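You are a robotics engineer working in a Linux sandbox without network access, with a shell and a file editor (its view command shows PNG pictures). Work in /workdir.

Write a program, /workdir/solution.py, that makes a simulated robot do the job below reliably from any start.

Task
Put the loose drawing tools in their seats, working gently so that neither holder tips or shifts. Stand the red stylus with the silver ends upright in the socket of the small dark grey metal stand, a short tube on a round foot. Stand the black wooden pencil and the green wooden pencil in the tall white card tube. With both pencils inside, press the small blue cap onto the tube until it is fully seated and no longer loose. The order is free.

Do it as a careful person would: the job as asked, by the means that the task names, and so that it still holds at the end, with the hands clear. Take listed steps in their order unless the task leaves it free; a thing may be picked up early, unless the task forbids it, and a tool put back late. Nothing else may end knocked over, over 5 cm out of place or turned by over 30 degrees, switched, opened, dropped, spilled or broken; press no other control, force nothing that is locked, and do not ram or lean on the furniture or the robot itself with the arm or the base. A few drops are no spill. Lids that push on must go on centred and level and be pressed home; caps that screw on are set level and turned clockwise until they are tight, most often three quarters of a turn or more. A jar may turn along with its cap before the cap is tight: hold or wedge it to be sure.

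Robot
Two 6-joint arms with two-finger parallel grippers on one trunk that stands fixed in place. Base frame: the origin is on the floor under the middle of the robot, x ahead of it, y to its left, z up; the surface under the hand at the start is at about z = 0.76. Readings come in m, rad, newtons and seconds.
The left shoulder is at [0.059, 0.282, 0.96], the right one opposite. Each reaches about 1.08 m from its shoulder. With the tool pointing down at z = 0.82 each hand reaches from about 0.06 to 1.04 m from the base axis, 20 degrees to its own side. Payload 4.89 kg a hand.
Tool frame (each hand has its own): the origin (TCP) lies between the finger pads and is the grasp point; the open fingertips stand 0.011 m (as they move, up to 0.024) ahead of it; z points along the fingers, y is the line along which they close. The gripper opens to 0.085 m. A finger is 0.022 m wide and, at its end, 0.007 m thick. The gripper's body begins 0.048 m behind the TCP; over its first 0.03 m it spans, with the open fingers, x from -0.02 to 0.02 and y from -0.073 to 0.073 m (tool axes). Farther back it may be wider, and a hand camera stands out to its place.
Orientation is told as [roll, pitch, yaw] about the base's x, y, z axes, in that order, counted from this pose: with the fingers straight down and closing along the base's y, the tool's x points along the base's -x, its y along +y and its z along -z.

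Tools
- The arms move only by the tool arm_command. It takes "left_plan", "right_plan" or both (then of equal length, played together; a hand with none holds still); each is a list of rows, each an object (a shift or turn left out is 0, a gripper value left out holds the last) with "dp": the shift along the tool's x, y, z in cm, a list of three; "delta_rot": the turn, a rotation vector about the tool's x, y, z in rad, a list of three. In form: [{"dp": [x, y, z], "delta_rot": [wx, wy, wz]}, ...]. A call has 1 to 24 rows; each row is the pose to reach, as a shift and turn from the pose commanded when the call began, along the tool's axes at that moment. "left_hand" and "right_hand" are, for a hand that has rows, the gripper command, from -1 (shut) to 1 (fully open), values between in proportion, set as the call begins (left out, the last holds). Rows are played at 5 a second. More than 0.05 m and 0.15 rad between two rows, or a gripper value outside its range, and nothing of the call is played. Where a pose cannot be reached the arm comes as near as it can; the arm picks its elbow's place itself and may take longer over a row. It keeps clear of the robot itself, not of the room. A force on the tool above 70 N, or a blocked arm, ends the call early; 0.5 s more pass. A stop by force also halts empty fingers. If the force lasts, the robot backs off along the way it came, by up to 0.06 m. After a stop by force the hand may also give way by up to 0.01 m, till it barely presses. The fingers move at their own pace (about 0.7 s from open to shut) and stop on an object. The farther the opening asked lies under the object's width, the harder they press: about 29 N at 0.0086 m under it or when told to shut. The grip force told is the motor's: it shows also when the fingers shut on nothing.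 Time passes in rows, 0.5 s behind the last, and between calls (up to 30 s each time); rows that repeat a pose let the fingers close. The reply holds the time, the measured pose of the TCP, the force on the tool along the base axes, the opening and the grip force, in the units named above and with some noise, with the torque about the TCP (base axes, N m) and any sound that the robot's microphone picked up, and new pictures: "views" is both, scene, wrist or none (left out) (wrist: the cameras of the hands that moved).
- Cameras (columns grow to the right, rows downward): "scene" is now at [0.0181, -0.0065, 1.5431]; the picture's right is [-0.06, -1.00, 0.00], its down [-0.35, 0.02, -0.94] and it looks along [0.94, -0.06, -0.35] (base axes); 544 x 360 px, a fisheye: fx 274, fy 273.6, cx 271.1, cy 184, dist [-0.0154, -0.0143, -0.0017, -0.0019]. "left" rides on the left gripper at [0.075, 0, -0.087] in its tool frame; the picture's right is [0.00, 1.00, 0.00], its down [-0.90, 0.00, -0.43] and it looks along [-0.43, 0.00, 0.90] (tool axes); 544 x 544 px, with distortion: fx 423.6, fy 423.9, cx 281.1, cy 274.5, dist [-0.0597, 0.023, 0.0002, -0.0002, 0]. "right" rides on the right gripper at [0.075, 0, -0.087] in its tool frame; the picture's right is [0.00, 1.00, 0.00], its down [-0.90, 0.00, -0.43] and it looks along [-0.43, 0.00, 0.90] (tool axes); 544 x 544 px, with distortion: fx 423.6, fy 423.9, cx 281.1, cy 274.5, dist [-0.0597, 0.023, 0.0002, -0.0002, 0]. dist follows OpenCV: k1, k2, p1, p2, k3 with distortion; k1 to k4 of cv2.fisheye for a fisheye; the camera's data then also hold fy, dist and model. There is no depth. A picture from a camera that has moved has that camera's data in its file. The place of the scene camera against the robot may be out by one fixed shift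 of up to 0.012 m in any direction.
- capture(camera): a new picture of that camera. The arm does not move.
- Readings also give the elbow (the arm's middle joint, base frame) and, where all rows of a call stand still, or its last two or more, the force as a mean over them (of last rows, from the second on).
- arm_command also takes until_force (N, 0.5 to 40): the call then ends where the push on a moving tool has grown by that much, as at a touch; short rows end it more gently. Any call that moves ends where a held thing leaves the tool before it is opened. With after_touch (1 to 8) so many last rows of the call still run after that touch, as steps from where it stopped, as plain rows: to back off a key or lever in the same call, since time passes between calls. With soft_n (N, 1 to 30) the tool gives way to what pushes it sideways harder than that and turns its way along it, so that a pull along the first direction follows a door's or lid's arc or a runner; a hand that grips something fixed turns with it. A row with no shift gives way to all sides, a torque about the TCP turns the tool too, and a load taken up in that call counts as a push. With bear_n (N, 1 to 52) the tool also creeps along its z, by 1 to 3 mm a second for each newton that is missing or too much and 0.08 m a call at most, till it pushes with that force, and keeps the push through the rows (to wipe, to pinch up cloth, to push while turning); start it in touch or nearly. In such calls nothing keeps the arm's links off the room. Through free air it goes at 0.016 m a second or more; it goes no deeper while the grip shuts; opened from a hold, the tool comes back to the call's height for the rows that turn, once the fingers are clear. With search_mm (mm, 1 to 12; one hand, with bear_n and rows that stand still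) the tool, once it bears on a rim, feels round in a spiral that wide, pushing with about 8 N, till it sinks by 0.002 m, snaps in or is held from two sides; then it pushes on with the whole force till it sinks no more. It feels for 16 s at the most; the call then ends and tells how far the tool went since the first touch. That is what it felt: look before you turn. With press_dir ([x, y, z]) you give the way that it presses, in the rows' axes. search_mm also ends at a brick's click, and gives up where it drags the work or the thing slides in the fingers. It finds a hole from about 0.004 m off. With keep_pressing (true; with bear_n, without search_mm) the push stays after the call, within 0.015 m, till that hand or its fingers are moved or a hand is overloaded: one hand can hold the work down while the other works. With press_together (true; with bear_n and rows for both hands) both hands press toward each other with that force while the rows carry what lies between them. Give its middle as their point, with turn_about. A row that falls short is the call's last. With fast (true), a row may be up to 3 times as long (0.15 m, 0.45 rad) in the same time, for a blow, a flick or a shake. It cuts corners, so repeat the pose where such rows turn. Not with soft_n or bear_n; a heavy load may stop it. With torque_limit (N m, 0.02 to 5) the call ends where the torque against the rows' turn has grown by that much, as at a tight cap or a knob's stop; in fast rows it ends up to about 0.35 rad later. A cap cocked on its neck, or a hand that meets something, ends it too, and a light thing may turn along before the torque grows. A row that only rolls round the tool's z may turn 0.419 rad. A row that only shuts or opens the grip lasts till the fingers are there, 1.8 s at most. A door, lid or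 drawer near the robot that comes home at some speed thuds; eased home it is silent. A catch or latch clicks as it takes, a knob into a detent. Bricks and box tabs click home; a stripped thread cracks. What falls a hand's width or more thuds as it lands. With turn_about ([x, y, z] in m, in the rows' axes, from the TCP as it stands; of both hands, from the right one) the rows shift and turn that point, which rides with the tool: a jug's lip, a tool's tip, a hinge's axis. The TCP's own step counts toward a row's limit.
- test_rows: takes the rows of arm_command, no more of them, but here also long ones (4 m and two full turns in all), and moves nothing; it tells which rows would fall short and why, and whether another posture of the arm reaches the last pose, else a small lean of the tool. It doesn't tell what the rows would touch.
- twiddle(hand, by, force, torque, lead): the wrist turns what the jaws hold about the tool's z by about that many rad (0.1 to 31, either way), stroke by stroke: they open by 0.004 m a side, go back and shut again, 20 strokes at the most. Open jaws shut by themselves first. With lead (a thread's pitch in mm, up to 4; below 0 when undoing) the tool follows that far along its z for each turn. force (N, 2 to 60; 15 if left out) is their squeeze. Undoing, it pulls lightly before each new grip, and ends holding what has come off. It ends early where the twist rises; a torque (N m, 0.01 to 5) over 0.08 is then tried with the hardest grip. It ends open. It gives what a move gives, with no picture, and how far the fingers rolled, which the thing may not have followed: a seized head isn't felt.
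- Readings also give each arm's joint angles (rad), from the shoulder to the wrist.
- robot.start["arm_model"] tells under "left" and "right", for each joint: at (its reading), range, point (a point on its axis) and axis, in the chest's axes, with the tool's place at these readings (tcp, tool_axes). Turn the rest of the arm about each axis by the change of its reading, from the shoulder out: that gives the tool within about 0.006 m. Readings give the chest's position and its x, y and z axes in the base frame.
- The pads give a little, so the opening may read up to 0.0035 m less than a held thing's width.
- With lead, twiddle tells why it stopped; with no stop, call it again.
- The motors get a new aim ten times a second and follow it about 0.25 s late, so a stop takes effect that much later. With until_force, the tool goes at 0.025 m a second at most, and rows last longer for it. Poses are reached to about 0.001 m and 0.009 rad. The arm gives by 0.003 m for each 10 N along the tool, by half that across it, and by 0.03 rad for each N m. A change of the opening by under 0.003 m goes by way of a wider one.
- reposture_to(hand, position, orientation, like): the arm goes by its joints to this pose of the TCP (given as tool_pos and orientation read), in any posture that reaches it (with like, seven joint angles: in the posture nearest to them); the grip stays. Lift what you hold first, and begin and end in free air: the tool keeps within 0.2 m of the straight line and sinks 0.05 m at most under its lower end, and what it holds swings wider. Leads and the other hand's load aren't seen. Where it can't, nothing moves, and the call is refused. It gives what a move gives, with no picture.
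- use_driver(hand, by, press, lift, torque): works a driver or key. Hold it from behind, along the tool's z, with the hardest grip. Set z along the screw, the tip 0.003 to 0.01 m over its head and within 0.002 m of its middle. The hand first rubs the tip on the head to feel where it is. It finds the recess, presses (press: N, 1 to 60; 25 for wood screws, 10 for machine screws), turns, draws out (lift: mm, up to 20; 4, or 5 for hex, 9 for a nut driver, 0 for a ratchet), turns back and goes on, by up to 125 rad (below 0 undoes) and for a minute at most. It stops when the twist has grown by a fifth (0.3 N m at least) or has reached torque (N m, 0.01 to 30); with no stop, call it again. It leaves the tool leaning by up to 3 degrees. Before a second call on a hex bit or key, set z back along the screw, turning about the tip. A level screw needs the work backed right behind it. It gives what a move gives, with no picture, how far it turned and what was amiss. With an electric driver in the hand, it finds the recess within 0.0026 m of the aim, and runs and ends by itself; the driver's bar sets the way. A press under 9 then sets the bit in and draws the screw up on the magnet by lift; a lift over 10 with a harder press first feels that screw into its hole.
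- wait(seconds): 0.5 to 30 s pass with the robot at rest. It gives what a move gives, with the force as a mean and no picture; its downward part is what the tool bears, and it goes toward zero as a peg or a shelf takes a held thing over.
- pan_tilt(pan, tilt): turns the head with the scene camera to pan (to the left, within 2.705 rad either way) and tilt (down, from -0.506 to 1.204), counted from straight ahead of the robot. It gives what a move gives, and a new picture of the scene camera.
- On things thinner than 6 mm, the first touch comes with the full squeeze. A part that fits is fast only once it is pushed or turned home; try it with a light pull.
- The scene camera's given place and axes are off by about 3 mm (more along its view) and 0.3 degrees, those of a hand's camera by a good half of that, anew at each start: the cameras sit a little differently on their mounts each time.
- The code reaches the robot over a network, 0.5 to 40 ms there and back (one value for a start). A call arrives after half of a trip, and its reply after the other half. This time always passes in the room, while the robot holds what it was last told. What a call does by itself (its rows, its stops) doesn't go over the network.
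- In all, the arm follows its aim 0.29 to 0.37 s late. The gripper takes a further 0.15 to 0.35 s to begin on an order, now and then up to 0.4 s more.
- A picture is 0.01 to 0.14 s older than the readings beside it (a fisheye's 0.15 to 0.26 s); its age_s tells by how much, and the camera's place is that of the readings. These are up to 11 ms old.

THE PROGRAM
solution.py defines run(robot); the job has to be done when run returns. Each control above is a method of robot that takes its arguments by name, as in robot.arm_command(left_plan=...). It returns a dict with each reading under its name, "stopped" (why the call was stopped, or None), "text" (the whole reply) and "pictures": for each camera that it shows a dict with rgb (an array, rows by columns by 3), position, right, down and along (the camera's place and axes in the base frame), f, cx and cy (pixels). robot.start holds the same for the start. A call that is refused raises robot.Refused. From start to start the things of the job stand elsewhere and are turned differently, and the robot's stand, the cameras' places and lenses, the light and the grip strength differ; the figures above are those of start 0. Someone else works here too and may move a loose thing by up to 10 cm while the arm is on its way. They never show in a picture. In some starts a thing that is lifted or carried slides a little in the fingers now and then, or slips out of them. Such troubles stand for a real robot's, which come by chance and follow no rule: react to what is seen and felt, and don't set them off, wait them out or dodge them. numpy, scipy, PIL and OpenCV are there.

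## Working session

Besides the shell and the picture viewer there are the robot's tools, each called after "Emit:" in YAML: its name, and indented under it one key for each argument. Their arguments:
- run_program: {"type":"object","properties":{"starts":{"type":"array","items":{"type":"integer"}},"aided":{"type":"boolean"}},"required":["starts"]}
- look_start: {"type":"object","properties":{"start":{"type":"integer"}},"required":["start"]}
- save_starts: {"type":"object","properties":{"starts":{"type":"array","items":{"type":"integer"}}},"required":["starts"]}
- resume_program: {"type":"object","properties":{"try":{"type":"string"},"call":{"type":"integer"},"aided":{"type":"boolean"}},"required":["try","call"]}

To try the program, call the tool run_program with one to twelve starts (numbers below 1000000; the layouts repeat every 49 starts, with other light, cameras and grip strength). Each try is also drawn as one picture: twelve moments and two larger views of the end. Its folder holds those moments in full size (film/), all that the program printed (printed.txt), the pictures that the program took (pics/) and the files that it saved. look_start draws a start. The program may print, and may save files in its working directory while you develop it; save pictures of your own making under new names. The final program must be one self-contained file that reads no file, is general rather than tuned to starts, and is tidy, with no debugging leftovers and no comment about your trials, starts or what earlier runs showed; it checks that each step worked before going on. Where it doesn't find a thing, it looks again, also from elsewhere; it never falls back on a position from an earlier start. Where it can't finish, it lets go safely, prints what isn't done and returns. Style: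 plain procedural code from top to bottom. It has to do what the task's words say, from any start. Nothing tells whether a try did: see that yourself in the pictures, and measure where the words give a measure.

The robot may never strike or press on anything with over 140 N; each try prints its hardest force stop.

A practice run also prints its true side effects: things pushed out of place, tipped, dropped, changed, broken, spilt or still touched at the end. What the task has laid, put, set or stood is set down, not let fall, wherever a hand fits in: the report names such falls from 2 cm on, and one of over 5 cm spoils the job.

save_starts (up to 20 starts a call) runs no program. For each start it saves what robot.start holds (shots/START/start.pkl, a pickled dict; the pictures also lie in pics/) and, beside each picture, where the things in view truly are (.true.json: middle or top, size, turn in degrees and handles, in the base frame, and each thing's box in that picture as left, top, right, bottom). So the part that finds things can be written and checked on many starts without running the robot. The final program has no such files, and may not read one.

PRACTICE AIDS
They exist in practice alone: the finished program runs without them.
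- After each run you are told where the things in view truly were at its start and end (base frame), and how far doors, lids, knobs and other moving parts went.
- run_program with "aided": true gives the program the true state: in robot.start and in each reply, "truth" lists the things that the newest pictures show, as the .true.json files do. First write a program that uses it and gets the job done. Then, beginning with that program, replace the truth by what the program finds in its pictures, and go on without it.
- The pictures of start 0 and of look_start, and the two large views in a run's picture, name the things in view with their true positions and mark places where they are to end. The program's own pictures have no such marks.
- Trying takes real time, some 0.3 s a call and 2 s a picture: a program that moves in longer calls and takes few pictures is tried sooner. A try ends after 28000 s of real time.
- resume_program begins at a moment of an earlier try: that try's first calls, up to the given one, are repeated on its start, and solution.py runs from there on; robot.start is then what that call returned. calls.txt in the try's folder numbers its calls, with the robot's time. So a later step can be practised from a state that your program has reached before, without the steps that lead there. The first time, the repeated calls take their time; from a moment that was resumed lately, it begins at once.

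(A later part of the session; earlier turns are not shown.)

```bash
cd /workdir/dev && cat p7_job.py
```

```text
# ---------------------------------------------------------------- handling

def holds(cell, hand, kind):
    return abs(opening_of(cell, hand) - 2 * kind.radius + 0.0005) < 0.003


def check_hold(cell, name, hand):
    if not holds(cell, hand, KINDS[name]):
        raise Trouble(f"the fingers stand {1000 * opening_of(cell, hand):.1f} mm apart: they don't hold the {name}")


def pick(cell, name, grip):
    """Look at a thing once more from just above, feel for the table beside it, grasp it and lift it."""
    hand, kind, expected = grip.hand, KINDS[name], cell.things[name]
    travel(cell, hand, shifted(grip.pose, HOVER * UP), kind.opening)
    thing = find([take_view(cell, hand)], kind, around(middle_of(expected), 0.05), least=0.35)
    note(cell, name, None)
    if thing is None or np.abs(points_along(thing, 2) - points_along(expected, 2)).max() > 0.008:
        raise Trouble(f"the {name} isn't where it was seen before")
    pose = placing(grip.load, grip.pose[1], thing.point, thing.axis)
    over = shifted(pose, 0.012 * UP)
    glide(cell, hand, over, 0.012)
    trim(cell, hand, over, finger_reach(0) * UP, [0.001, 0.001, 0.003])
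    touch_table(cell, hand)
    if kind is CAP:
        glide(cell, hand, shifted(cell.aim[hand], (pose[0] - pose_of(cell, hand)[0]) * UP), 0.003)
        trim(cell, hand, pose, finger_reach(0) * UP, [0.0015, 0.0015, 0.0006])
    set_fingers(cell, hand, 0)
    check_hold(cell, name, hand)
    grip.pose = pose_of(cell, hand)
    grip.load = between_pads(in_tool(grip.pose, thing))
    cell.load[hand], cell.grip = grip.load, grip
    glide(cell, hand, shifted(cell.aim[hand], HOVER * UP), 0.012)
    check_hold(cell, name, hand)


def fingertip_height(cell, hand):
    place, axes = pose_of(cell, hand)
    return place[2] + finger_reach(opening_of(cell, hand)) * axes[2, 2] - PAD_HALF_WIDTH * abs(axes[2, 0])


def touch_table(cell, hand):
    """Lower the fingertips gently to the table, and correct the arm's height by where they meet it."""
    stopped = glide(cell, hand, shifted(cell.aim[hand], (TABLE - 0.007 - fingertip_height(cell, hand)) * UP), 0.0012,
                    until_force=TOUCH)
    error = TABLE - fingertip_height(cell, hand)
    if not stopped or abs(error) > 0.0048:
        raise Trouble(f"the fingertips came to rest {-1000 * error:.0f} mm over the table")
    cell.mounts[hand] = cell.mounts[hand] + error * np.array([0, 0, 1, 0, 0, 0, 0, 0, 1])
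    cell.aim[hand] = shifted(cell.aim[hand], error * UP)


def lay_down(cell, name, hand, pose):
    """Lower what a hand holds to the table, let go and rise."""
    travel(cell, hand, shifted(pose, HOVER * UP))
    check_hold(cell, name, hand)
    if not glide(cell, hand, shifted(pose, 0.012 * UP), 0.005, until_force=TOUCH):
        glide(cell, hand, pose, 0.0015, until_force=TOUCH)
    cell.last_seen[name] = middle_of(carried(pose, cell.load[hand]))
    let_go(cell, hand, KINDS[name].opening, HOVER * UP)


def let_go(cell, hand, opening, away):
    cell.load[hand] = None
    set_fingers(cell, hand, opening)
    glide(cell, hand, shifted(cell.aim[hand], away), 0.012)


def fetch(cell, name):
    """Pick a thing up so that it can be seated; if no hand can do both from where it lies, first
    lay it where one can. Returns the hand."""
    for _ in range(2):
        thing = seek(cell, name)
        seek(cell, thing.kind.holder)
        for cell.clutter_height in (CLUTTER_HEIGHT, 0.015):
            costs = {}
            grip = direct_grip(cell, name, thing, costs)
            if grip is not None:
                pick(cell, name, grip)
                return grip.hand
            grasps = seating_grasps(thing) if thing.kind is CAP else carrying_grasps(thing)
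            grip, pose = plan_laying(cell, name, grips(cell, name, thing, grasps)[:6], costs)
            if grip is not None:
                break
        else:
            note(cell, name, None)
            raise Trouble(f"no hand can take the {name} from where it lies")
        pick(cell, name, grip)
        lay_down(cell, name, grip.hand, pose)
    raise Trouble(f"the {name} still lies where no hand can seat it from")


def free_hands(cell):
    """After trouble: raise the hands, and lay down what one of them still holds."""
    for hand in SIDE:
        load = cell.load[hand]
        if load is not None and not holds(cell, hand, load.kind):
            cell.last_seen[load.kind.name] = middle_of(carried(pose_of(cell, hand), load))
            cell.load[hand] = load = None
        if clearance(cell, hand, joints_of(cell, hand), opening_of(cell, hand), load)[0] < 0.008:
            if load is None and cell.reply[hand + "_grip_force"] > TOUCH:
                set_fingers(cell, hand, min(opening_of(cell, hand) + 0.012, FULL_OPENING))
            glide(cell, hand, shifted(cell.aim[hand], 0.05 * UP), 0.012, until_force=2 * TOUCH)
        if load is not None:
            lay_down(cell, load.kind.name, hand, plan_putting_down(cell, hand))


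def bring_over(cell, name, hand):
    """Carry a load to its holder. Returns the tool's axes there."""
    cost, poses = plan_seat(cell, name, hand, cell.load[hand])
    if poses is None:
        raise Trouble(f"the {hand} hand can't bring the {name} to its holder as it holds it")
    travel(cell, hand, poses[0])
    check_hold(cell, name, hand)
    return poses


def measure(cell, name, hand):
    """Measure a load that hangs over its holder, and the holder, with both cameras. Where both show
    the holder's mouth, the other hand's view is shifted to agree on it."""
    load, pose = cell.load[hand], pose_of(cell, hand)
    kind, target = load.kind, carried(pose, load).point + (-0.025 if load.kind is CAP else load.kind.length / 4) * UP
    for view in looks(cell, target, max(0.15 + 0.85 * kind.length, 0.22), (55, 45, 65), [OTHER[hand]], pose[1][:, 1]):
        check_hold(cell, name, hand)
        own, holder = take_view(cell, hand), see_holder(cell, kind.holder, view)
        if holder is None:
            continue
        mouth = fit_mouth(own, holder)
        if mouth.score > 0.2:
            view.place = view.place + mouth.point - fit_mouth(view, holder).point
            note(cell, kind.holder, mouth)
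        held = (fit_held_cap if kind is CAP else fit_held_rod)(own, view, pose, load)
        if held.score > 0.22:
            cell.load[hand] = in_tool(pose, held)
            return
    note(cell, kind.holder, None)
    raise Trouble(f"no view from the side shows both the {name} and its holder")


def aim_in_tube(cell, tries):
    """Where in the tube's mouth a pencil is to go: beside the line that one inside may lean along."""
    if not cell.erasers:
        return np.zeros(3)
    return 0.008 * heading(bearing(cell.erasers[0]) + (1.85, -1.85, np.pi)[tries % 3])


def seat_rod(cell, name, hand):
    """Carry a rod to its holder, measure how it hangs, and lower it in."""
    kind = KINDS[name]
    bring_over(cell, name, hand)
    for tries in range(5):
        measure(cell, name, hand)
        load, holder = cell.load[hand], cell.things[kind.holder]
        offset = aim_in_tube(cell, tries) if kind.holder == "tube" else np.zeros(3)
        over, down = (shifted(pose, offset) for pose in seat_poses(load, holder, pose_of(cell, hand)[1]))
        drop = carried(down, load).point[2] - holder.point[2] + holder.kind.depth
        if drop > (0.008 if kind is STYLUS else 0.047):
            raise Trouble(f"the {name} has slid too far in the fingers")
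        way = postures(hand, [cell.aim[hand], over, down])
        if way is None or pose_gap(over, cell.aim[hand]) > 0.03:
            bring_over(cell, name, hand)
            continue
        if arm_gap(cell, hand, way, kind.opening, load).min() < 0.03:
            park(cell, OTHER[hand])
        glide(cell, hand, over, 0.006)
        trim(cell, hand, over, load.point, [0.0008, 0.0008, 0.002])
        check_hold(cell, name, hand)
        start, cell.last_seen[name] = cell.aim[hand], holder.point
        glide(cell, hand, trimmed(cell, hand, over, down), 0.005, until_force=TOUCH)
        if pose_of(cell, hand)[0][2] < down[0][2] + 0.006 or not holds(cell, hand, kind):
            let_go(cell, hand, 0.026, -0.06 * down[1][:, 2] if kind is STYLUS else 0.06 * UP)
            return
        print(f"The {name} met something on its way in.")
        glide(cell, hand, start, 0.012)
    raise Trouble(f"the {name} doesn't go into the {kind.holder}")


def seat_cap(cell, name, hand):
    """Carry the cap to the tube, measure how it is held, and set it into the tube's mouth."""
    nominal = cell.load[hand]
    for _ in range(5):
        poses = bring_over(cell, name, hand)
        measure(cell, name, hand)
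        rim = cell.things["tube"].point
        if angle_between(cell.load[hand].axis, nominal.axis) > np.radians(15):
            raise Trouble("the cap has turned too far in the fingers")
        if np.linalg.norm(rim - points_along(carried(poses[2], cell.load[hand]), 2)[1]) > 0.02:
            continue
        park(cell, OTHER[hand])
        if insert_cap(cell, hand, rim, poses[2][1], unit((poses[2][0] - poses[0][0]) * [1, 1, 0])):
            return
        print("The cap met the tube's rim.")
    raise Trouble("the cap doesn't go into the tube's mouth")


def insert_cap(cell, hand, rim, axes, low):
    """Dip one edge of the cap's plug into the tube, draw it to the wall, level it and let go.
    Returns False, with the cap still held, if the edge didn't get in."""
    load = cell.load[hand]
    high, dipped, *steps = (cap_pose(load, axes, rim, low, *step) for step in CAP_WAY)
    glide(cell, hand, high, 0.008)
    trim(cell, hand, high, load.point, 0.0008)
    check_hold(cell, "cap", hand)
    cell.last_seen["cap"] = rim
    if glide(cell, hand, trimmed(cell, hand, high, dipped), 0.002, until_force=TOUCH) and holds(cell, hand, CAP):
        glide(cell, hand, shifted(cell.aim[hand], 0.03 * UP), 0.004)
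        return False
    trim(cell, hand, dipped, load.point, 0.0008)
    way = [cell.aim[hand]] + [trimmed(cell, hand, dipped, step) for step in steps]
    play(cell, hand, paced(way, 0.0014), until_force=PLUG_FORCE)
    let_go(cell, hand, CAP.opening, 0.03 * UP)
    return True


def press_cap(cell, offset, most):
    """Press on the cap with shut fingers, a millimetre at a time, until it snaps or the force is reached."""
    hand, pose = plan_press(cell, cell.things["tube"].point + [*offset, 0])
    over = shifted(pose, 0.016 * UP)
    travel(cell, hand, shifted(pose, 0.045 * UP), 0)
    set_fingers(cell, hand, 0)
    glide(cell, hand, over, 0.008)
    trim(cell, hand, over, finger_reach(0) * UP, 0.001)
    start = cell.aim[hand]
    glide(cell, hand, shifted(start, -0.02 * UP), 0.001, until_force=TOUCH)
    for _ in range(24):
        if cell.snapped or cell.reply[hand + "_force"][2] > most:
            break
        play(cell, hand, [shifted(cell.aim[hand], -0.001 * UP)] * 2)
    glide(cell, hand, start, 0.003)
    glide(cell, hand, shifted(start, 0.04 * UP))


# ---------------------------------------------------------------- the job

def attempt(step, *arguments):
    """Do a step and return what it returns; after trouble, say what it was and return None."""
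    try:
        return step(*arguments)
    except (Trouble, arguments[0].robot.Refused) as trouble:
        print(f"Trouble: {trouble}.")
        return None


def lies_in_holder(cell, name):
    """Whether a thing that isn't known to lie on the desk shows in its seat."""
    if name in cell.things:
        return False
    holder = seek(cell, KINDS[name].holder)
    if np.linalg.norm((cell.last_seen.get(name, holder.point) - holder.point)[:2]) > 0.06:
        return False
    return {"cap": cap_is_on, "stylus": stylus_stands}.get(name, pencil_is_in)(cell, name)


def put_in_place(cell, name):
    """Fetch a thing and seat it, and begin again after any trouble, until a look shows it seated."""
    for tries in range(ATTEMPTS + 1):
        attempt(free_hands, cell)
        if any(load is not None for load in cell.load.values()):
            continue
        if attempt(lies_in_holder, cell, name):
            cell.seated.add(name)
            return
        hand = attempt(fetch, cell, name) if tries < ATTEMPTS else None
        if hand is not None:
            attempt(seat_cap if name == "cap" else seat_rod, cell, name, hand)


def run(robot):
    cell = SimpleNamespace(
        robot=robot, reply=robot.start, load=dict.fromkeys(SIDE), grip=None, things={}, last_seen={}, seated=set(),
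        erasers=[], snapped=False, calibrated=False, mounts=dict.fromkeys(SIDE, np.zeros(9)),
        wood=dict.fromkeys(SIDE, 0), room=np.zeros((1, 1)), clutter_height=TUBE.length, desk_edge=DESK[0][0])
    cell.aim = {hand: pose_of(cell, hand) for hand in SIDE}
    attempt(survey, cell)
    for name in PENCILS:
        put_in_place(cell, name)
    if cell.seated.issuperset(PENCILS):
        put_in_place(cell, "cap")
    for offset, most in PRESSES:
        if "cap" in cell.seated and not cell.snapped:
            attempt(press_cap, cell, offset, most)
            attempt(cap_is_on, cell, "cap")
    if not cell.snapped:
        cell.seated.discard("cap")
    put_in_place(cell, "stylus")
    for hand in SIDE:
        attempt(park, cell, hand)
    left_over = [name for name in (*PENCILS, "cap", "stylus") if name not in cell.seated]
    print("Not seated: " + ", ".join(left_over) + "." if left_over else "All four things are seated.")
```

```bash
cd /workdir/dev && cat p3_camera.py p4_find.py
```

```text
# ---------------------------------------------------------------- pictures

def make_view(picture, hand, opening, mount, wood):
    """A hand camera's picture, straightened, as log colours less that of the wood, with the
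    fingers blanked out. The camera's pose is corrected by the error of its mount."""
    lens = np.array([[picture["f"], 0, picture["cx"]], [0, picture["fy"], picture["cy"]], [0, 0, 1]])
    rgb = np.asarray(picture["rgb"], np.float32)
    warp = cv2.initUndistortRectifyMap(lens, np.array(picture["dist"], float), None, lens, rgb.shape[1::-1],
                                       cv2.CV_32FC1)
    rgb = cv2.remap(rgb, *warp, cv2.INTER_CUBIC, borderMode=cv2.BORDER_REPLICATE)
    axes = Rotation.from_matrix(np.array([picture["right"], picture["down"], picture["along"]]).T).as_matrix()
    place = np.array(picture["position"], float)
    view = SimpleNamespace(hand=hand, given=(place, axes), focus=np.diag(lens)[:2], centre=lens[:2, 2],
                           colours=(np.log(np.maximum(rgb, 0) + 8) - wood).astype(np.float32))
    remount(view, mount)
    reach = finger_reach(opening)
    for side in (1, -1):
        finger = [(x, side * (opening / 2 + y), z) for x in (-0.013, 0.013) for y, z in
                  ((0, reach + 0.002), (0.011, reach + 0.002), (0.024, reach - 0.036), (0.05, -0.06), (0, -0.06))]
        blank(view, place + (np.array(finger) - CAMERA_PLACE) @ CAMERA_AXES @ axes.T)
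    return view


def remount(view, mount):
    """Correct a camera's pose: by a shift and a turn in its own axes and a shift of its whole arm."""
    place, axes = view.given
    view.place, view.axes = place + axes @ mount[:3] + mount[6:], axes @ turn(mount[3:6])


def pixels(view, points):
    """The column and row at which points show."""
    local = (points - view.place) @ view.axes
    return local[..., :2] / np.maximum(local[..., 2:], 1e-3) * view.focus + view.centre


def blank(view, corners):
    """Take what a convex body hides out of a view."""
    outline = cv2.convexHull(np.clip(pixels(view, corners), -5000, 5000).astype(np.int32))
    view.colours[cv2.fillConvexPoly(np.zeros(view.colours.shape[:2], np.uint8), outline, 1) > 0] = np.nan


def sample(view, points):
    """The colours at a grid of points; nan where the view doesn't show them."""
    return cv2.remap(view.colours, pixels(view, points).astype(np.float32), None, cv2.INTER_LINEAR,
                     borderMode=cv2.BORDER_CONSTANT, borderValue=(np.nan,) * 4)


def level_grid(area, height, step):
    """Points of a level grid between an area's two corners, indexed by x and y."""
    x, y = np.meshgrid(*(np.arange(low, high, step) for low, high in zip(*area)), indexing="ij")
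    return np.stack([x, y, np.full_like(x, height)], -1)


def blurred(image, sigma):
    """A Gaussian blur that passes over nan."""
    known = np.isfinite(image)
    total = cv2.GaussianBlur(np.where(known, image, 0).astype(np.float32), (0, 0), sigma)
    return total / np.maximum(cv2.GaussianBlur(known.astype(np.float32), (0, 0), sigma), 1e-6)


def wood_colour(view):
    colours = sample(view, level_grid(OPEN_DESK, TABLE, 0.005)).reshape(-1, 3)
    return np.nanmedian(colours, 0)


def calibrate(views):
    """The correction (see remount) for each hand's camera with which the wood grain of all these
    views falls together on the table."""
    mounts, slot = np.zeros((2, 9)), {"left": slice(0, 9), "right": slice(9, 18)}
    prior = 100 / np.tile(np.repeat([0.002, 0.004, 0.002], 3), 2) ** 2
    for step, sigma in [(0.003, 1.5)] * 4 + [(0.002, 1.0)] * 2 + [(0.0015, 0.8)] * 2:
        grid = level_grid(OPEN_DESK, TABLE, step)
        grains = [grain_of(view, grid, step, sigma) for view in views]
        normal, wanted = np.diag(prior), -prior * mounts.ravel()
        for one, two in combinations(grains, 2):
            both = one.wood & two.wood
            misfit, slopes = one.grain[both] - two.grain[both], np.zeros((both.sum(), 18))
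            slopes[:, slot[one.hand]] += one.slopes[both]
            slopes[:, slot[two.hand]] -= two.slopes[both]
            weighted = slopes.T / (1 + (misfit / 0.7) ** 2)
            normal, wanted = normal + weighted @ slopes, wanted + weighted @ misfit
        mounts += np.linalg.solve(normal, wanted).reshape(2, 9)
        for view in views:
            remount(view, mounts.ravel()[slot[view.hand]])
    return dict(zip(SIDE, mounts))


def grain_of(view, grid, step, sigma):
    """Where a view shows wood on a grid, the grain there, and how a correction would move it."""
    colours = sample(view, grid)
    grain = blurred(colours[..., 1], sigma) - blurred(colours[..., 1], 4 * sigma)
    wood = np.isfinite(colours[..., 1]) & (blurred(colours[..., 0] - colours[..., 2], 1.0) > -0.6)
    wood = cv2.erode(wood.astype(np.uint8), np.ones((round(0.012 / step),) * 2)) > 0
    grain /= grain[wood].std()
    (gx, gy), ray = np.gradient(grain, step), np.float32(grid - view.place)
    pull = np.stack([gx, gy, -(gx * ray[..., 0] + gy * ray[..., 1]) / ray[..., 2]], -1)
    axes = np.float32(view.axes)
    return SimpleNamespace(hand=view.hand, wood=wood, grain=grain,
                           slopes=np.concatenate([pull @ axes, np.cross(ray, pull) @ axes, pull], -1))


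def mosaic(views):
    """One view of the whole desk as from far above: the median of these views."""
    step, distance = 0.001, 20.0
    grid = level_grid(DESK, TABLE + 0.004, step)
    layers = np.sort([sample(view, grid) - wood_colour(view) for view in views], axis=0)
    count = np.isfinite(layers).sum(0, keepdims=True)
    colours = sum(np.take_along_axis(layers, index, 0)[0] for index in ((count - 1) // 2, count // 2)) / 2
    middle = np.array(grid.shape[:2]) // 2
    return SimpleNamespace(place=grid[tuple(middle)] + distance * UP, axes=np.array([[0, 1, 0], [1, 0, 0], [0, 0, -1]]),
                           focus=np.full(2, distance / step), centre=middle[::-1], colours=colours)


# ---------------------------------------------------------------- finding things

def paint(colours, name):
    weights, floor = PAINTS[name]
    return np.maximum(colours @ np.float32(weights), floor)


def match(view, probes, points, axes, gap):
    """How well a view shows a thing in each of these poses, up to 1. A probe compares the colours a
    gap inside and outside an edge, on the thing's left and right, and the weaker side counts."""
    rays = view.place - points
    across = np.cross(axes, rays + 1e-6)
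    across /= np.linalg.norm(across, axis=1, keepdims=True)
    frames = np.stack([across, np.cross(across, axes), -axes], 1)
    gap = max(gap, 0.7 * np.linalg.norm(rays, axis=1).mean() / view.focus[0])
    score = 0
    for name, weight, edge, outward in probes:
        local = np.array([edge - gap * outward, edge + gap * outward])[:, None] * [[[1, 1, 1]], [[-1, 1, 1]]]
        colours = sample(view, points[:, None] + local.reshape(-1, 3) @ frames).reshape(len(points), 2, 2, -1, 3)
        if name == "any":
            contrast = 2 * np.linalg.norm(colours[:, 0] - colours[:, 1], axis=-1)
        elif name == "sharp":
            contrast = np.linalg.norm(np.diff(np.exp(colours), axis=1)[:, 0] * np.float32([2, 1.1, 0.45]), axis=-1)
        else:
            contrast = paint(colours[:, 0], name) - paint(colours[:, 1], name)
        score = score + weight * np.nan_to_num(np.tanh(1.5 * contrast).min(1)).mean(1)
    return score


def best_of(views, probes, kind, points, axes, gap):
    """The pose, of these, that the views bear out best; only the three best views count for each."""
    scores = np.sort([match(view, probes, points, axes, gap) for view in views], axis=0)[-3:].mean(0)
    best = scores.argmax()
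    return make_thing(kind, points[best], axes[best], scores[best])


def search(views, probes, thing, moves, counts, gap, pivot=0.0):
    """The best pose on a grid round a thing's pose. A move is a step of its point and of its
    axis, which turns about a pivot that far behind the point; counts are the steps each way."""
    steps = np.stack(np.meshgrid(*(np.arange(-count, count + 1) for count in counts)), -1).reshape(-1, len(moves))
    changes = steps[np.argsort(np.abs(steps).sum(1))] @ np.reshape(moves, (-1, 6))
    axes = thing.axis + changes[:, 3:]
    axes /= np.linalg.norm(axes, axis=1, keepdims=True)
    return best_of(views, probes, thing.kind, thing.point + changes[:, :3] + pivot * (axes - thing.axis), axes, gap)


def polish(views, probes, thing, shifts, leans, step, pivot=0.0):
    """Refine a pose by ever smaller steps: shifts along some directions, leans toward others."""
    lever = max(thing.kind.length / 2, thing.kind.radius)
    moves = np.array([(*shift, 0, 0, 0) for shift in shifts] + [(0, 0, 0, *lean / lever) for lean in leans])
    while step > 0.00008:
        thing = search(views, probes, thing, step * moves, [1] * len(moves), 1.3 * step, pivot)
        step *= 0.72
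    return thing


def find_rod(view, kind, area):
    """The likeliest place of a rod that lies on the table within an area."""
    step, angles = 0.002, np.radians(np.arange(0, 180, 3))
    grid = level_grid(area, TABLE + kind.radius, step)
    key = np.nan_to_num(paint(sample(view, grid), kind.marks[0][0]))
    ridges = np.minimum(cv2.morphologyEx(key, cv2.MORPH_TOPHAT, np.ones((7, 7))), 1)
    start, end = kind.body
    x, y = step * np.mgrid[-40:41, -40:41]
    lines = [cv2.filter2D(ridges, -1, np.float32((np.abs(y * np.cos(a) - x * np.sin(a)) < step)
                                                 & (np.hypot(x, y) < (end - start) / 2))) for a in angles]
    angle, row, column = np.unravel_index(np.argpartition(lines, -3000, axis=None)[-3000:], np.shape(lines))
    axes = np.array([heading(a + half) for half in (0, np.pi) for a in angles[angle]])
    middles = np.tile(grid[row, column], (2, 1))
    rod = best_of([view], kind.marks, kind, middles + (start + end) / 2 * axes, axes, 0.003)
    aside = np.cross(UP, rod.axis)
    rod = polish([view], kind.marks, rod, [rod.axis, aside], [aside], step, kind.length / 2)
    return best_of([view], kind.marks, kind, rod.point[None], rod.axis[None], 0.0025)


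def find_round(views, kind, area):
    """The likeliest place of a round thing that stands on the table within an area."""
    step = 0.006
    points = level_grid(area, TABLE + kind.length, step).reshape(-1, 3)
    thing = best_of(views, kind.marks, kind, points, np.tile(UP, (len(points), 1)), step)
    thing = search(views, kind.edges, thing, np.eye(6)[:2] * 0.001, [14, 14], 0.001)
    thing = polish(views, kind.edges, thing, np.eye(3)[:2], [], 0.0007)
    return best_of(views, kind.marks, kind, thing.point[None], thing.axis[None], 0.003)


def find(views, kind, area, least=0.45):
    """Where a thing is on the table within an area, or None if the views don't show it there."""
    thing = find_rod(views[0], kind, area) if kind.shape == "rod" else find_round(views, kind, area)
    return thing if thing.score > least else None


def around(point, reach):
    return point[:2] - reach, point[:2] + reach


def fit_mouth(view, holder):
    """A holder's place as told by its mouth alone."""
    probes = holder.kind.edges[:2]
    holder = search([view], probes, holder, np.eye(6)[:2] * 0.001, [15, 15], 0.001)
    return polish([view], probes, holder, np.eye(3)[:2], [], 0.0007)


def find_erasers(view, tube):
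    """Where the pink ends of pencils show inside the tube, as offsets from its axis."""
    step, height = 0.0005, tube.point[2] - TUBE.depth + BLACK_PENCIL.length
    grid = level_grid(around(tube.point, 0.02), height, step)
    offsets = (grid - tube.point) * [1, 1, 0]
    pink = (paint(sample(view, grid), "pink") > 0.5) & (np.linalg.norm(offsets, axis=-1) < 0.0165)
    share, found = cv2.GaussianBlur(np.float32(pink), (0, 0), 0.0015 / step), []
    while share.max() > 0.6:
        found.append(offsets[np.unravel_index(share.argmax(), share.shape)])
        share[np.linalg.norm(offsets - found[-1], axis=-1) < 0.005] = 0
    return found


def fit_held_rod(own, other, pose, load):
    """A held rod's pose from its own hand's view, which shows how it lies across the pads, and from a
    view from the side, which shows how it has slid and turned between them."""
    rod, edges, across = carried(pose, load), load.kind.edges, pose[1][:, 1]
    pivot, still = (load.point - [0, 0, 0.02]) @ load.axis, np.zeros(3)
    for _ in range(2):
        within = np.cross(across, rod.axis)
        rod = search([own], edges, rod, [(0.0003 * across, still), (still, 0.004 * across)], [5, 35], 0.0005, pivot)
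        rod = search([other], edges, rod, [(0.001 * within, still), (still, 0.008 * within)], [6, 90], 0.001, pivot)
        rod = search([other], edges, rod, [(0.0007 * rod.axis, still)], [40], 0.0015)
    return polish([own, other], edges, rod, [across, within, rod.axis], [across, within], 0.0006, pivot)


def fit_held_cap(own, other, pose, load):
    """The held cap's pose from its own hand's view and a view from the side."""
    cap, across, still = carried(pose, load), pose[1][:, 1], np.zeros(3)
    within = np.cross(across, cap.axis)
    moves = [(0.0008 * within, still), (0.0008 * cap.axis, still), (0.0008 * across, still), (still, 0.05 * within)]
    cap = search([own, other], CAP.edges, cap, moves, [8, 6, 3, 9], 0.0007)
    return polish([own, other], CAP.edges, cap, np.eye(3), [within, across], 0.0005)
```

```bash
cd /workdir/dev && cat p9_debug.py off.py exp.sh build.sh L.sh; cat /tmp/t.py; ls ../runs | tail -30
```

```text
# ================================================================ development only
import time as _time, pickle as _pickle, traceback as _tb
np.set_printoptions(precision=4, suppress=True, linewidth=200)
_S = SimpleNamespace(cell=None, n=0, truth=[], k=0)
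_print = print
def _file(*a, name="log.txt"):
    with open(name, "a") as f: _print(*a, file=f)
def print(*a): _print(*[str(x)[:150] for x in a]); _file(*a)
def _log(*a): _file("[%d t=%.0f]" % (_S.n, _S.cell.reply.get("time", 0) if _S.cell else 0), *a)
def _th(t): return "None" if t is None else "pt %s ax %s sc %.2f" % (t.point, np.round(t.axis, 3), t.score)
def _kind(k): return next(n for n, v in KINDS.items() if v is k)
class _Proxy:
    def __init__(s, r): s.r, s.start, s.Refused = r, r.start, r.Refused
    def __getattr__(s, name):
        f = getattr(s.r, name)
        def call(**kw):
            _S.n += 1
            out = f(**kw)
            if out.get("truth"): _S.truth = out["truth"]
            if name == "arm_command" and (out["stopped"] or out.get("heard")):
                h = "left" if "left_plan" in kw else "right"
                _log("   stop:", out["stopped"], "| heard:", out.get("heard"), h, out[h + "_tool_pos"], "F", out[h + "_force"], "w", out[h + "_grip_width"])
            return out
        return call
def _truth(*names):
    tr = _S.truth.get("things", []) if isinstance(_S.truth, dict) else _S.truth
    for t in tr:
        if t["name"] in names and "centre" in t:
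            _file("        truth", t["name"], t["centre"], "yaw", t["yaw"], "tilt", t.get("tilt"), t.get("foot_top_z"))
_TN = {"tube": "card tube", "stand": "stylus stand", "black pencil": "drawing pencil", "green pencil": "drawing pencil", "cap": "blue cap", "stylus": "stylus"}
def _wrap(name, before=None, after=None):
    f = globals()[name]
    def g(*a, **k):
        if a and isinstance(a[0], SimpleNamespace) and hasattr(a[0], "robot"): _S.cell = a[0]
        if before: before(*a, **k)
        t0 = _time.process_time()
        r = f(*a, **k)
        if after: after(r, _time.process_time() - t0, *a, **k)
        return r
    globals()[name] = g
def _show(c): return np.clip(np.nan_to_num(np.exp(c + np.log([178, 100, 38])) - 8), 0, 255).astype(np.uint8)[..., ::-1].copy()
def _crop(view, thing, probes, half, size=400):
    mid = thing.point - thing.axis * min(thing.kind.length / 2, 0.01 if thing.kind.shape == "round" else 1)
    c = pixels(view, mid); r = max(half * view.focus[0] / np.linalg.norm(view.place - mid), 20); zoom = size / (2 * r)
    M = np.array([[zoom, 0, size / 2 - zoom * c[0]], [0, zoom, size / 2 - zoom * c[1]]])
    im = cv2.warpAffine(_show(view.colours), M, (size, size), flags=cv2.INTER_CUBIC)
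    a = unit(np.cross(thing.axis, view.place - thing.point + 1e-6)); F = np.array([a, np.cross(a, thing.axis), -thing.axis])
    for n, w, e, o in probes:
        for m in (1, -1):
            for p in pixels(view, thing.point + (e * [m, 1, 1]) @ F):
                p = M @ [*p, 1]
                if np.abs(p).max() < 5000: cv2.circle(im, tuple(np.round(p * 4).astype(int).tolist()), 4, (0, 255, 0), -1, cv2.LINE_AA, 2)
    return im
def _save(tag, ims):
    _S.k += 1
    for im in ims: cv2.putText(im, "%d %s" % (_S.n, tag), (4, 16), 0, 0.55, (255, 255, 255), 2)
    cv2.imwrite("dbg_%02d_%s.png" % (_S.k, tag), np.hstack(ims))
def _after_find(r, dt, views, kind, area, least=0.45):
    _log("  find", _kind(kind), _th(r), "mid", None if r is None else middle_of(r), "%.1fs" % dt)
    if len(views) == 1 and views[0].focus[0] < 1000: _truth(_TN[_kind(kind)])
_wrap("find", after=_after_find)
def _after_rod(r, dt, own, other, pose, load):
    l = in_tool(pose, r)
    _log("  held rod", _th(r), "mid", middle_of(r), "| load", l.point, np.round(l.axis, 3), "was", load.point, np.round(load.axis, 3), "%.1fs" % dt)
    _truth(_TN[_kind(load.kind)])
    _save("rod", [_crop(v, r, r.kind.edges, 0.62 * r.kind.length) for v in (own, other)])
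_wrap("fit_held_rod", after=_after_rod)
def _after_cap(r, dt, own, other, pose, load):
    l = in_tool(pose, r)
    _log("  held cap", _th(r), "| load", l.point, np.round(l.axis, 3), "was", load.point, np.round(load.axis, 3), "%.1fs" % dt); _truth("blue cap", "card tube")
    _save("cap", [_crop(v, r, CAP.edges, 0.035) for v in (own, other)])
_wrap("fit_held_cap", after=_after_cap)
_wrap("fit_mouth", after=lambda r, dt, view, holder: _log("  mouth", view.hand, _th(r)))
_wrap("touch_table", before=lambda cell, hand: setattr(_S, "z", cell.mounts[hand][8]),
      after=lambda r, dt, cell, hand: _log("  touch", hand, "z shift %.4f -> %.4f" % (_S.z, cell.mounts[hand][8]), "eye %.4f" % cell.mounts[hand][2]))
_wrap("press_cap", after=lambda r, dt, cell, offset, most: _log("  pressed", offset, most, cell.snapped))
class _P(_pickle.Pickler):
    def persistent_id(s, o):
        if isinstance(o, _Proxy): return "robot"
        return next((n for n, v in KINDS.items() if v is o), None) if isinstance(o, SimpleNamespace) else None
def _dump(name, obj):
    import gzip
    with gzip.open(name, "wb", compresslevel=1) as f: _P(f).dump(obj)
def _undump(name, robot=None):
    import gzip
    u = _pickle.Unpickler(gzip.open(name)); u.persistent_load = lambda n: robot if n == "robot" else KINDS[n]
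    return u.load()
def _state(tag, cell, *a):
    c = SimpleNamespace(**vars(cell)); c.reply = {k: v for k, v in cell.reply.items() if k != "pictures"}
    _dump("state_%d_%s.gz" % (_S.n, tag), (c, a))
def _resume(robot, name):
    cell, a = _undump(name, robot); cell.reply = robot.start; _S.cell = cell
    return cell, a
def _case(tag, own, other, *a):
    vs = [SimpleNamespace(**{**vars(v), "colours": v.colours.astype(np.float16)}) for v in (own, other)]
    _dump("case_%d_%s.gz" % (_S.n, tag), (vs, a, _S.truth))
_wrap("insert_cap", before=lambda cell, *a: _state("insert", cell, *a))
_wrap("put_in_place", before=lambda cell, name, *a: _state(name.split()[0], cell))
_wrap("fit_held_rod", before=lambda *a: _case("rod", *a))
_wrap("fit_held_cap", before=lambda *a: _case("cap", *a))
def _after_play(r, dt, cell, hand, poses, opening=None, **k):
    p, a = pose_of(cell, hand); q, b = cell.aim[hand]
    _file(_S.n, hand, len(poses), "pos", p, "err", np.round(1000 * (p - q), 1), "rot %.3f" % Rotation.from_matrix(b.T @ a).magnitude(),
          "F", cell.reply[hand + "_force"], "w", opening_of(cell, hand), "STOP" if r else "", _tb.extract_stack()[-3].name, name="moves.txt")
_wrap("play", after=_after_play)
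def _after_er(r, dt, view, tube):
    _log("  erasers", np.round(r, 4).tolist(), "tube", _th(tube)); _save("erasers", [_crop(view, tube, TUBE.edges[:2], 0.035)])
_wrap("find_erasers", after=_after_er)
_wrap("pick", before=lambda cell, name, grip: _log("PICK", name, grip.hand, grip.pose[0], "z", np.round(grip.pose[1][:, 2], 2), "cost %.2f" % grip.cost),
      after=lambda r, dt, cell, name, grip: _log("  picked w=%.4f" % opening_of(cell, grip.hand), _th(grip.load)))
_wrap("lay_down", before=lambda cell, name, hand, pose: _log("LAY", name, hand, pose[0]))
_wrap("let_go", before=lambda cell, hand, *a: _log("  let go at", pose_of(cell, hand)[0], "F", cell.reply[hand + "_force"], "w", opening_of(cell, hand)))
_wrap("bring_over", after=lambda r, dt, cell, name, hand: _log("  over", r[0][0], "z", np.round(r[0][1][:, 2], 2), "w", opening_of(cell, hand)))
_wrap("seek", before=lambda cell, name: None if name in cell.things else _log("SEEK", name, cell.last_seen.get(name)))
_wrap("survey", before=lambda cell: _log("SURVEY"), after=lambda r, dt, cell: _log("  surveyed %.0fs cpu, edge %.3f" % (dt, cell.desk_edge), cell.mounts))
def _after_map(r, dt, cell, desk):
    im = _show(desk.colours); im[cell.room == 0] = im[cell.room == 0] // 2 + np.uint8([0, 0, 120]); cv2.imwrite("dbg_map%d.png" % _S.n, im[::-1, ::-1])
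_wrap("map_desk", after=_after_map)
for _n in ("pencil_is_in", "cap_is_on", "stylus_stands"):
    _wrap(_n, after=lambda r, dt, cell, name, _n=_n: (_log("CHECK", _n, name, r, _th(cell.things.get("tube" if name == "cap" else name))), name == "cap" and _truth("blue cap", "card tube")))
_wrap("park", before=lambda cell, hand: _log("  park", hand))
_run = run
def run(robot):
    try:
        _run(_Proxy(robot))
    except Exception:
        _print(_tb.format_exc()); _file(_tb.format_exc())
    _log("end")
import sys; sys.path.insert(0,'/workdir')
import subprocess; src=''.join(open('/workdir/dev/%s.py'%n).read() for n in 'p1_head p1b_kinds p3_camera p4_find p2_motion p5_look p6_plan p7_job p9_debug'.split())
import os; os.makedirs('/tmp/off',exist_ok=True); os.chdir('/tmp/off')
exec(compile(src,'sol','exec'))
undump=_undump; show=_show; crop=_crop; print=_print
def state(name):
    c,a=_undump('/workdir/runs/'+name); _S.cell=c; return c,a
def case(name):
    vs,a,tr=_undump(name if name[0]=='/' else '/workdir/runs/'+name)
    for v in vs: v.colours=v.colours.astype(np.float32)
    return vs,a,(tr.get('things',[]) if isinstance(tr,dict) else tr)
#!/bin/bash
# exp.sh < body   : library + debug + an experiment's run
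cd /workdir/dev; ./build.sh debug >/dev/null
cat >> ../solution.py <<'X'
def _see(cell, hand, *names):
    cell.robot.capture(camera=hand); tr = _S.truth.get("things", []) if isinstance(_S.truth, dict) else _S.truth
    _print("   ", [(x["name"][:4], x["centre"], x.get("tilt"), x.get("foot_top_z")) for x in tr if x["name"] in (names or ("blue cap", "card tube")) and "centre" in x])
def _begin(robot, name):
    cell, a = _resume(_Proxy(robot), "/workdir/runs/" + name)
    cell.aim = {hand: pose_of(cell, hand) for hand in SIDE}
    return cell, a
X
cat >> ../solution.py
python3 -c "import sys; sys.path.insert(0,'/workdir'); import solution"
#!/bin/bash
# build.sh [debug]
cd /workdir/dev
cat p1_head.py p1b_kinds.py p3_camera.py p4_find.py p2_motion.py p5_look.py p6_plan.py p7_job.py > ../solution.py
[ -n "$1" ] && cat p9_$1.py >> ../solution.py
python3 -m py_compile ../solution.py && wc -l ../solution.py
#!/bin/bash
# L.sh run [from-pattern] [lines]
f=/workdir/runs/$1/log.txt; [ -f $f ] || f=/workdir/runs/$1/printed.txt
sed -e 's/stopped in row \([0-9]*\) ([a-z]* hand): the force on the tool changed by as much as was asked; the commanded pose now lies on the row.s line, as far along as the tool got/touch row \1/' -e 's/ \+/ /g' -e 's/ax \[0. 0. 1.\] //' $f | grep -v " park \|truth stylus \[1\.1" | awk -v p="${2:-.}" -v n=${3:-60} '$0~p{f=1} f&&c++<n'
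exec(open('/workdir/dev/off.py').read())
cell,_=state('017_start0/state_90_cap.gz'); cap=cell.things['cap']
g,p=plan_turning(cell,cap); print(g and (g.hand,g.cost,g.load.point,p[0],clearance(cell,g.hand,solve_arm(g.hand,p),0.046,None,['cap'])))
010_start4
010_start5
010_start6
010_start7
010_start9
011_start8
012_start0
012_start1
012_start2
012_start3
012_start4
012_start5
013_start1
013_start2
013_start4
013_start5
014_start4
015_start4
016_start4
016_start5
017_start0
017_start3
017_start5
017_start6
018_start0
019_start0
020_start0
021_start0
022_start0
023_start0
```

```bash
cd /workdir/dev && ./build.sh debug
```

```text
1531 ../solution.py
```

Emit:
run_program:
  starts: [0,1,2,4,7,8]
  aided: true

```text
start 0: the program ran to its end; ended at 373 s after 150 calls; force stops 0; side effects: none; picture: runs/024_start0/film.png
truly, at the start (base frame, m): stylus middle [0.779, 0.188, 0.765], turned 109.0 degrees; stylus stand top [1.018, 0.007, 0.768], turned 140.0 degrees; drawing pencil middle [0.72, 0.373, 0.764], turned 60.0 degrees; pencil tube top [0.716, -0.046, 0.764], turned -65.0 degrees; drawing pencil middle [0.93, 0.269, 0.764], turned 24.0 degrees; card tube middle [0.716, -0.046, 0.86], turned -65.0 degrees; blue cap middle [0.67, -0.2, 0.765], turned -90.0 degrees
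truly, at the end (base frame, m): stylus middle [1.023, 0.008, 0.829], turned -4.0 degrees; stylus stand top [1.018, 0.007, 0.768], turned 140.0 degrees; pencil tube top [0.714, -0.044, 0.764], turned -66.0 degrees; card tube middle [0.714, -0.044, 0.86], turned -66.0 degrees
truly, parts that move: trackpad slides from 0 (shut) to 1 (open) mm: -0 at the start, -0 to -0 on the way, -0 at the end; laptop lid turns from 0 (shut) to 105 (open) degrees: 95.7 at the start, 95.7 to 95.7 on the way, 95.7 at the end; space bar slides from 0 (shut) to 1 (open) mm: -0 at the start, -0 to -0 on the way, -0 at the end; left alt key slides from 0 (shut) to 1 (open) mm: -0 at the start, -0 to -0 on the way, -0 at the end; fn key slides from 0 (shut) to 1 (open) mm: -0 at the start, -0 to -0 on the way, -0 at the end; right alt key slides from 0 (shut) to 1 (open) mm: -0 at the start, -0 to -0 on the way, -0 at the end; left ctrl key slides from 0 (shut) to 1 (open) mm: -0 at the start, -0 to -0 on the way, -0 at the end; letter v key slides from 0 (shut) to 1 (open) mm: -0 at the start, -0 to -0 on the way, -0 at the end
All four things are seated.

start 1: the program ran to its end; ended at 390 s after 159 calls; force stops 0; side effects: none; picture: runs/024_start1/film.png
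truly, at the start (base frame, m): stylus middle [0.733, -0.081, 0.765], turned -105.0 degrees; stylus stand top [0.965, 0.13, 0.768], turned 4.0 degrees; drawing pencil middle [0.875, 0.205, 0.764], turned -64.0 degrees; pencil tube top [0.544, -0.41, 0.764], turned -89.0 degrees; drawing pencil middle [0.643, 0.226, 0.764], turned 79.0 degrees; card tube middle [0.544, -0.41, 0.86], turned -89.0 degrees; blue cap middle [0.62, -0.25, 0.765], turned -90.0 degrees
truly, at the end (base frame, m): stylus middle [0.969, 0.128, 0.829], turned -50.0 degrees; stylus stand top [0.965, 0.13, 0.768], turned 3.0 degrees; pencil tube top [0.544, -0.41, 0.764], turned -88.0 degrees; card tube middle [0.544, -0.41, 0.86], turned -88.0 degrees; blue cap middle [0.544, -0.41, 0.957], turned -105.0 degrees
truly, parts that move: trackpad slides from 0 (shut) to 1 (open) mm: -0 at the start, -0 to -0 on the way, -0 at the end; laptop lid turns from 0 (shut) to 105 (open) degrees: 95.7 at the start, 95.7 to 95.7 on the way, 95.7 at the end; left ctrl key slides from 0 (shut) to 1 (open) mm: -0 at the start, -0 to -0 on the way, -0 at the end; fn key slides from 0 (shut) to 1 (open) mm: -0 at the start, -0 to -0 on the way, -0 at the end; left shift key slides from 0 (shut) to 1 (open) mm: -0 at the start, -0 to -0 on the way, -0 at the end; left alt key slides from 0 (shut) to 1 (open) mm: -0 at the start, -0 to -0 on the way, -0 at the end; caps lock key slides from 0 (shut) to 1 (open) mm: -0 at the start, -0 to -0 on the way, -0 at the end; letter z key slides from 0 (shut) to 1 (open) mm: -0 at the start, -0 to -0 on the way, -0 at the end
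Trouble: the fingers stand 0.0 mm apart: they don't hold the green pencil.
All four things are seated.

start 2: the program ran to its end; ended at 376 s after 150 calls; force stops 0; side effects: none; picture: runs/024_start2/film.png
truly, at the start (base frame, m): stylus middle [0.689, -0.01, 0.765], turned 121.0 degrees; stylus stand top [0.955, 0.178, 0.768], turned -13.0 degrees; drawing pencil middle [0.607, 0.202, 0.764], turned -106.0 degrees; pencil tube top [0.923, -0.105, 0.764], turned -67.0 degrees; drawing pencil middle [0.775, 0.237, 0.764], turned -65.0 degrees; card tube middle [0.923, -0.105, 0.86], turned -67.0 degrees; blue cap middle [0.67, -0.25, 0.765], turned -90.0 degrees
truly, at the end (base frame, m): stylus middle [0.959, 0.181, 0.829], turned 13.0 degrees; stylus stand top [0.955, 0.178, 0.768], turned -13.0 degrees; pencil tube top [0.923, -0.106, 0.764], turned -69.0 degrees; card tube middle [0.923, -0.106, 0.86], turned -69.0 degrees
truly, parts that move: trackpad slides from 0 (shut) to 1 (open) mm: -0 at the start, -0 to -0 on the way, -0 at the end; right alt key slides from 0 (shut) to 1 (open) mm: -0 at the start, -0 to -0 on the way, -0 at the end; menu key slides from 0 (shut) to 1 (open) mm: -0 at the start, -0 to -0 on the way, -0 at the end; space bar slides from 0 (shut) to 1 (open) mm: -0 at the start, -0 to -0 on the way, -0 at the end; right ctrl key slides from 0 (shut) to 1 (open) mm: -0 at the start, -0 to -0 on the way, -0 at the end; left arrow key slides from 0 (shut) to 1 (open) mm: -0 at the start, -0 to -0 on the way, -0 at the end; down arrow key slides from 0 (shut) to 1 (open) mm: -0 at the start, -0 to -0 on the way, -0 at the end; left alt key slides from 0 (shut) to 1 (open) mm: -0 at the start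, -0 to -0 on the way, -0 at the end
Trouble: the fingertips came to rest 6 mm over the table.
All four things are seated.

start 4: the program ran to its end; ended at 419 s after 173 calls; force stops 0; side effects: none; picture: runs/024_start4/film.png
truly, at the start (base frame, m): stylus middle [0.938, -0.016, 0.765], turned 39.0 degrees; stylus stand top [0.863, 0.227, 0.768], turned -37.0 degrees; drawing pencil middle [0.645, 0.397, 0.764], turned -92.0 degrees; pencil tube top [0.651, -0.416, 0.764], turned -175.0 degrees; drawing pencil middle [0.761, 0.447, 0.764], turned -39.0 degrees; card tube middle [0.651, -0.416, 0.86], turned -175.0 degrees; blue cap middle [0.62, -0.25, 0.765], turned -90.0 degrees
truly, at the end (base frame, m): stylus middle [0.862, 0.225, 0.829], turned -79.0 degrees; stylus stand top [0.863, 0.227, 0.768], turned -37.0 degrees; pencil tube top [0.651, -0.416, 0.764], turned -175.0 degrees; card tube middle [0.651, -0.416, 0.86], turned -175.0 degrees; blue cap middle [0.651, -0.416, 0.957], turned -115.0 degrees
truly, parts that move: trackpad slides from 0 (shut) to 1 (open) mm: -0 at the start, -0 to -0 on the way, -0 at the end; laptop lid turns from 0 (shut) to 105 (open) degrees: 95.7 at the start, 95.7 to 95.7 on the way, 95.7 at the end; left alt key slides from 0 (shut) to 1 (open) mm: -0 at the start, -0 to -0 on the way, -0 at the end; space bar slides from 0 (shut) to 1 (open) mm: -0 at the start, -0 to -0 on the way, -0 at the end; letter c key slides from 0 (shut) to 1 (open) mm: -0 at the start, -0 to -0 on the way, -0 at the end; letter x key slides from 0 (shut) to 1 (open) mm: -0 at the start, -0 to -0 on the way, -0 at the end; letter v key slides from 0 (shut) to 1 (open) mm: -0 at the start, -0 to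 -0 on the way, -0 at the end; letter z key slides from 0 (shut) to 1 (open) mm: -0 at the start, -0 to -0 on the way, -0 at the end
Trouble: the fingers stand 0.1 mm apart: they don't hold the green pencil.
All four things are seated.

start 7: the program ran to its end; ended at 399 s after 159 calls; force stops 0; side effects: none; picture: runs/024_start7/film.png
truly, at the start (base frame, m): stylus middle [0.723, 0.175, 0.765], turned 99.0 degrees; stylus stand top [0.789, 0.072, 0.768], turned -99.0 degrees; drawing pencil middle [0.611, 0.025, 0.764], turned 110.0 degrees; pencil tube top [0.549, -0.276, 0.764], turned -83.0 degrees; drawing pencil middle [0.593, 0.315, 0.764], turned 124.0 degrees; card tube middle [0.549, -0.276, 0.86], turned -83.0 degrees; blue cap middle [0.62, -0.3, 0.765], turned -90.0 degrees; stylus stand middle [0.789, 0.072, 0.785], turned -99.0 degrees
truly, at the end (base frame, m): stylus middle [0.794, 0.072, 0.829], turned -11.0 degrees; stylus stand top [0.789, 0.072, 0.768], turned -99.0 degrees; pencil tube top [0.549, -0.276, 0.764], turned -84.0 degrees; card tube middle [0.549, -0.276, 0.86], turned -84.0 degrees
truly, parts that move: trackpad slides from 0 (shut) to 1 (open) mm: -0 at the start, -0 to -0 on the way, -0 at the end; left ctrl key slides from 0 (shut) to 1 (open) mm: -0 at the start, -0 to -0 on the way, -0 at the end; fn key slides from 0 (shut) to 1 (open) mm: -0 at the start, -0 to -0 on the way, -0 at the end; left alt key slides from 0 (shut) to 1 (open) mm: -0 at the start, -0 to -0 on the way, -0 at the end; left shift key slides from 0 (shut) to 1 (open) mm: -0 at the start, -0 to -0 on the way, -0 at the end; letter z key slides from 0 (shut) to 1 (open) mm: -0 at the start, -0 to -0 on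 the way, -0 at the end; caps lock key slides from 0 (shut) to 1 (open) mm: -0 at the start, -0 to -0 on the way, -0 at the end; letter x key slides from 0 (shut) to 1 (open) mm: -0 at the start, -0 to -0 on the way, -0 at the end
Trouble: there is no clear way for the right arm.
All four things are seated.

start 8: the program ran to its end; ended at 363 s after 148 calls; force stops 0; side effects: none; picture: runs/024_start8/film.png
truly, at the start (base frame, m): stylus middle [0.625, -0.032, 0.765], turned 160.0 degrees; stylus stand top [0.692, 0.112, 0.768], turned -179.0 degrees; drawing pencil middle [0.826, 0.201, 0.764], turned -104.0 degrees; pencil tube top [0.671, -0.401, 0.764], turned -90.0 degrees; drawing pencil middle [0.755, 0.5, 0.764], turned -107.0 degrees; card tube middle [0.671, -0.401, 0.86], turned -90.0 degrees; blue cap middle [0.62, -0.2, 0.765], turned -90.0 degrees; stylus stand middle [0.692, 0.112, 0.785], turned -179.0 degrees
truly, at the end (base frame, m): stylus middle [0.693, 0.114, 0.829], turned 6.0 degrees; stylus stand top [0.692, 0.112, 0.768], turned -179.0 degrees; pencil tube top [0.671, -0.401, 0.764], turned -90.0 degrees; card tube middle [0.671, -0.401, 0.86], turned -90.0 degrees
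truly, parts that move: trackpad slides from 0 (shut) to 1 (open) mm: -0 at the start, -0 to -0 on the way, -0 at the end; laptop lid turns from 0 (shut) to 105 (open) degrees: 95.7 at the start, 95.7 to 95.7 on the way, 95.7 at the end
The stylus met something on its way in.
All four things are seated.
```

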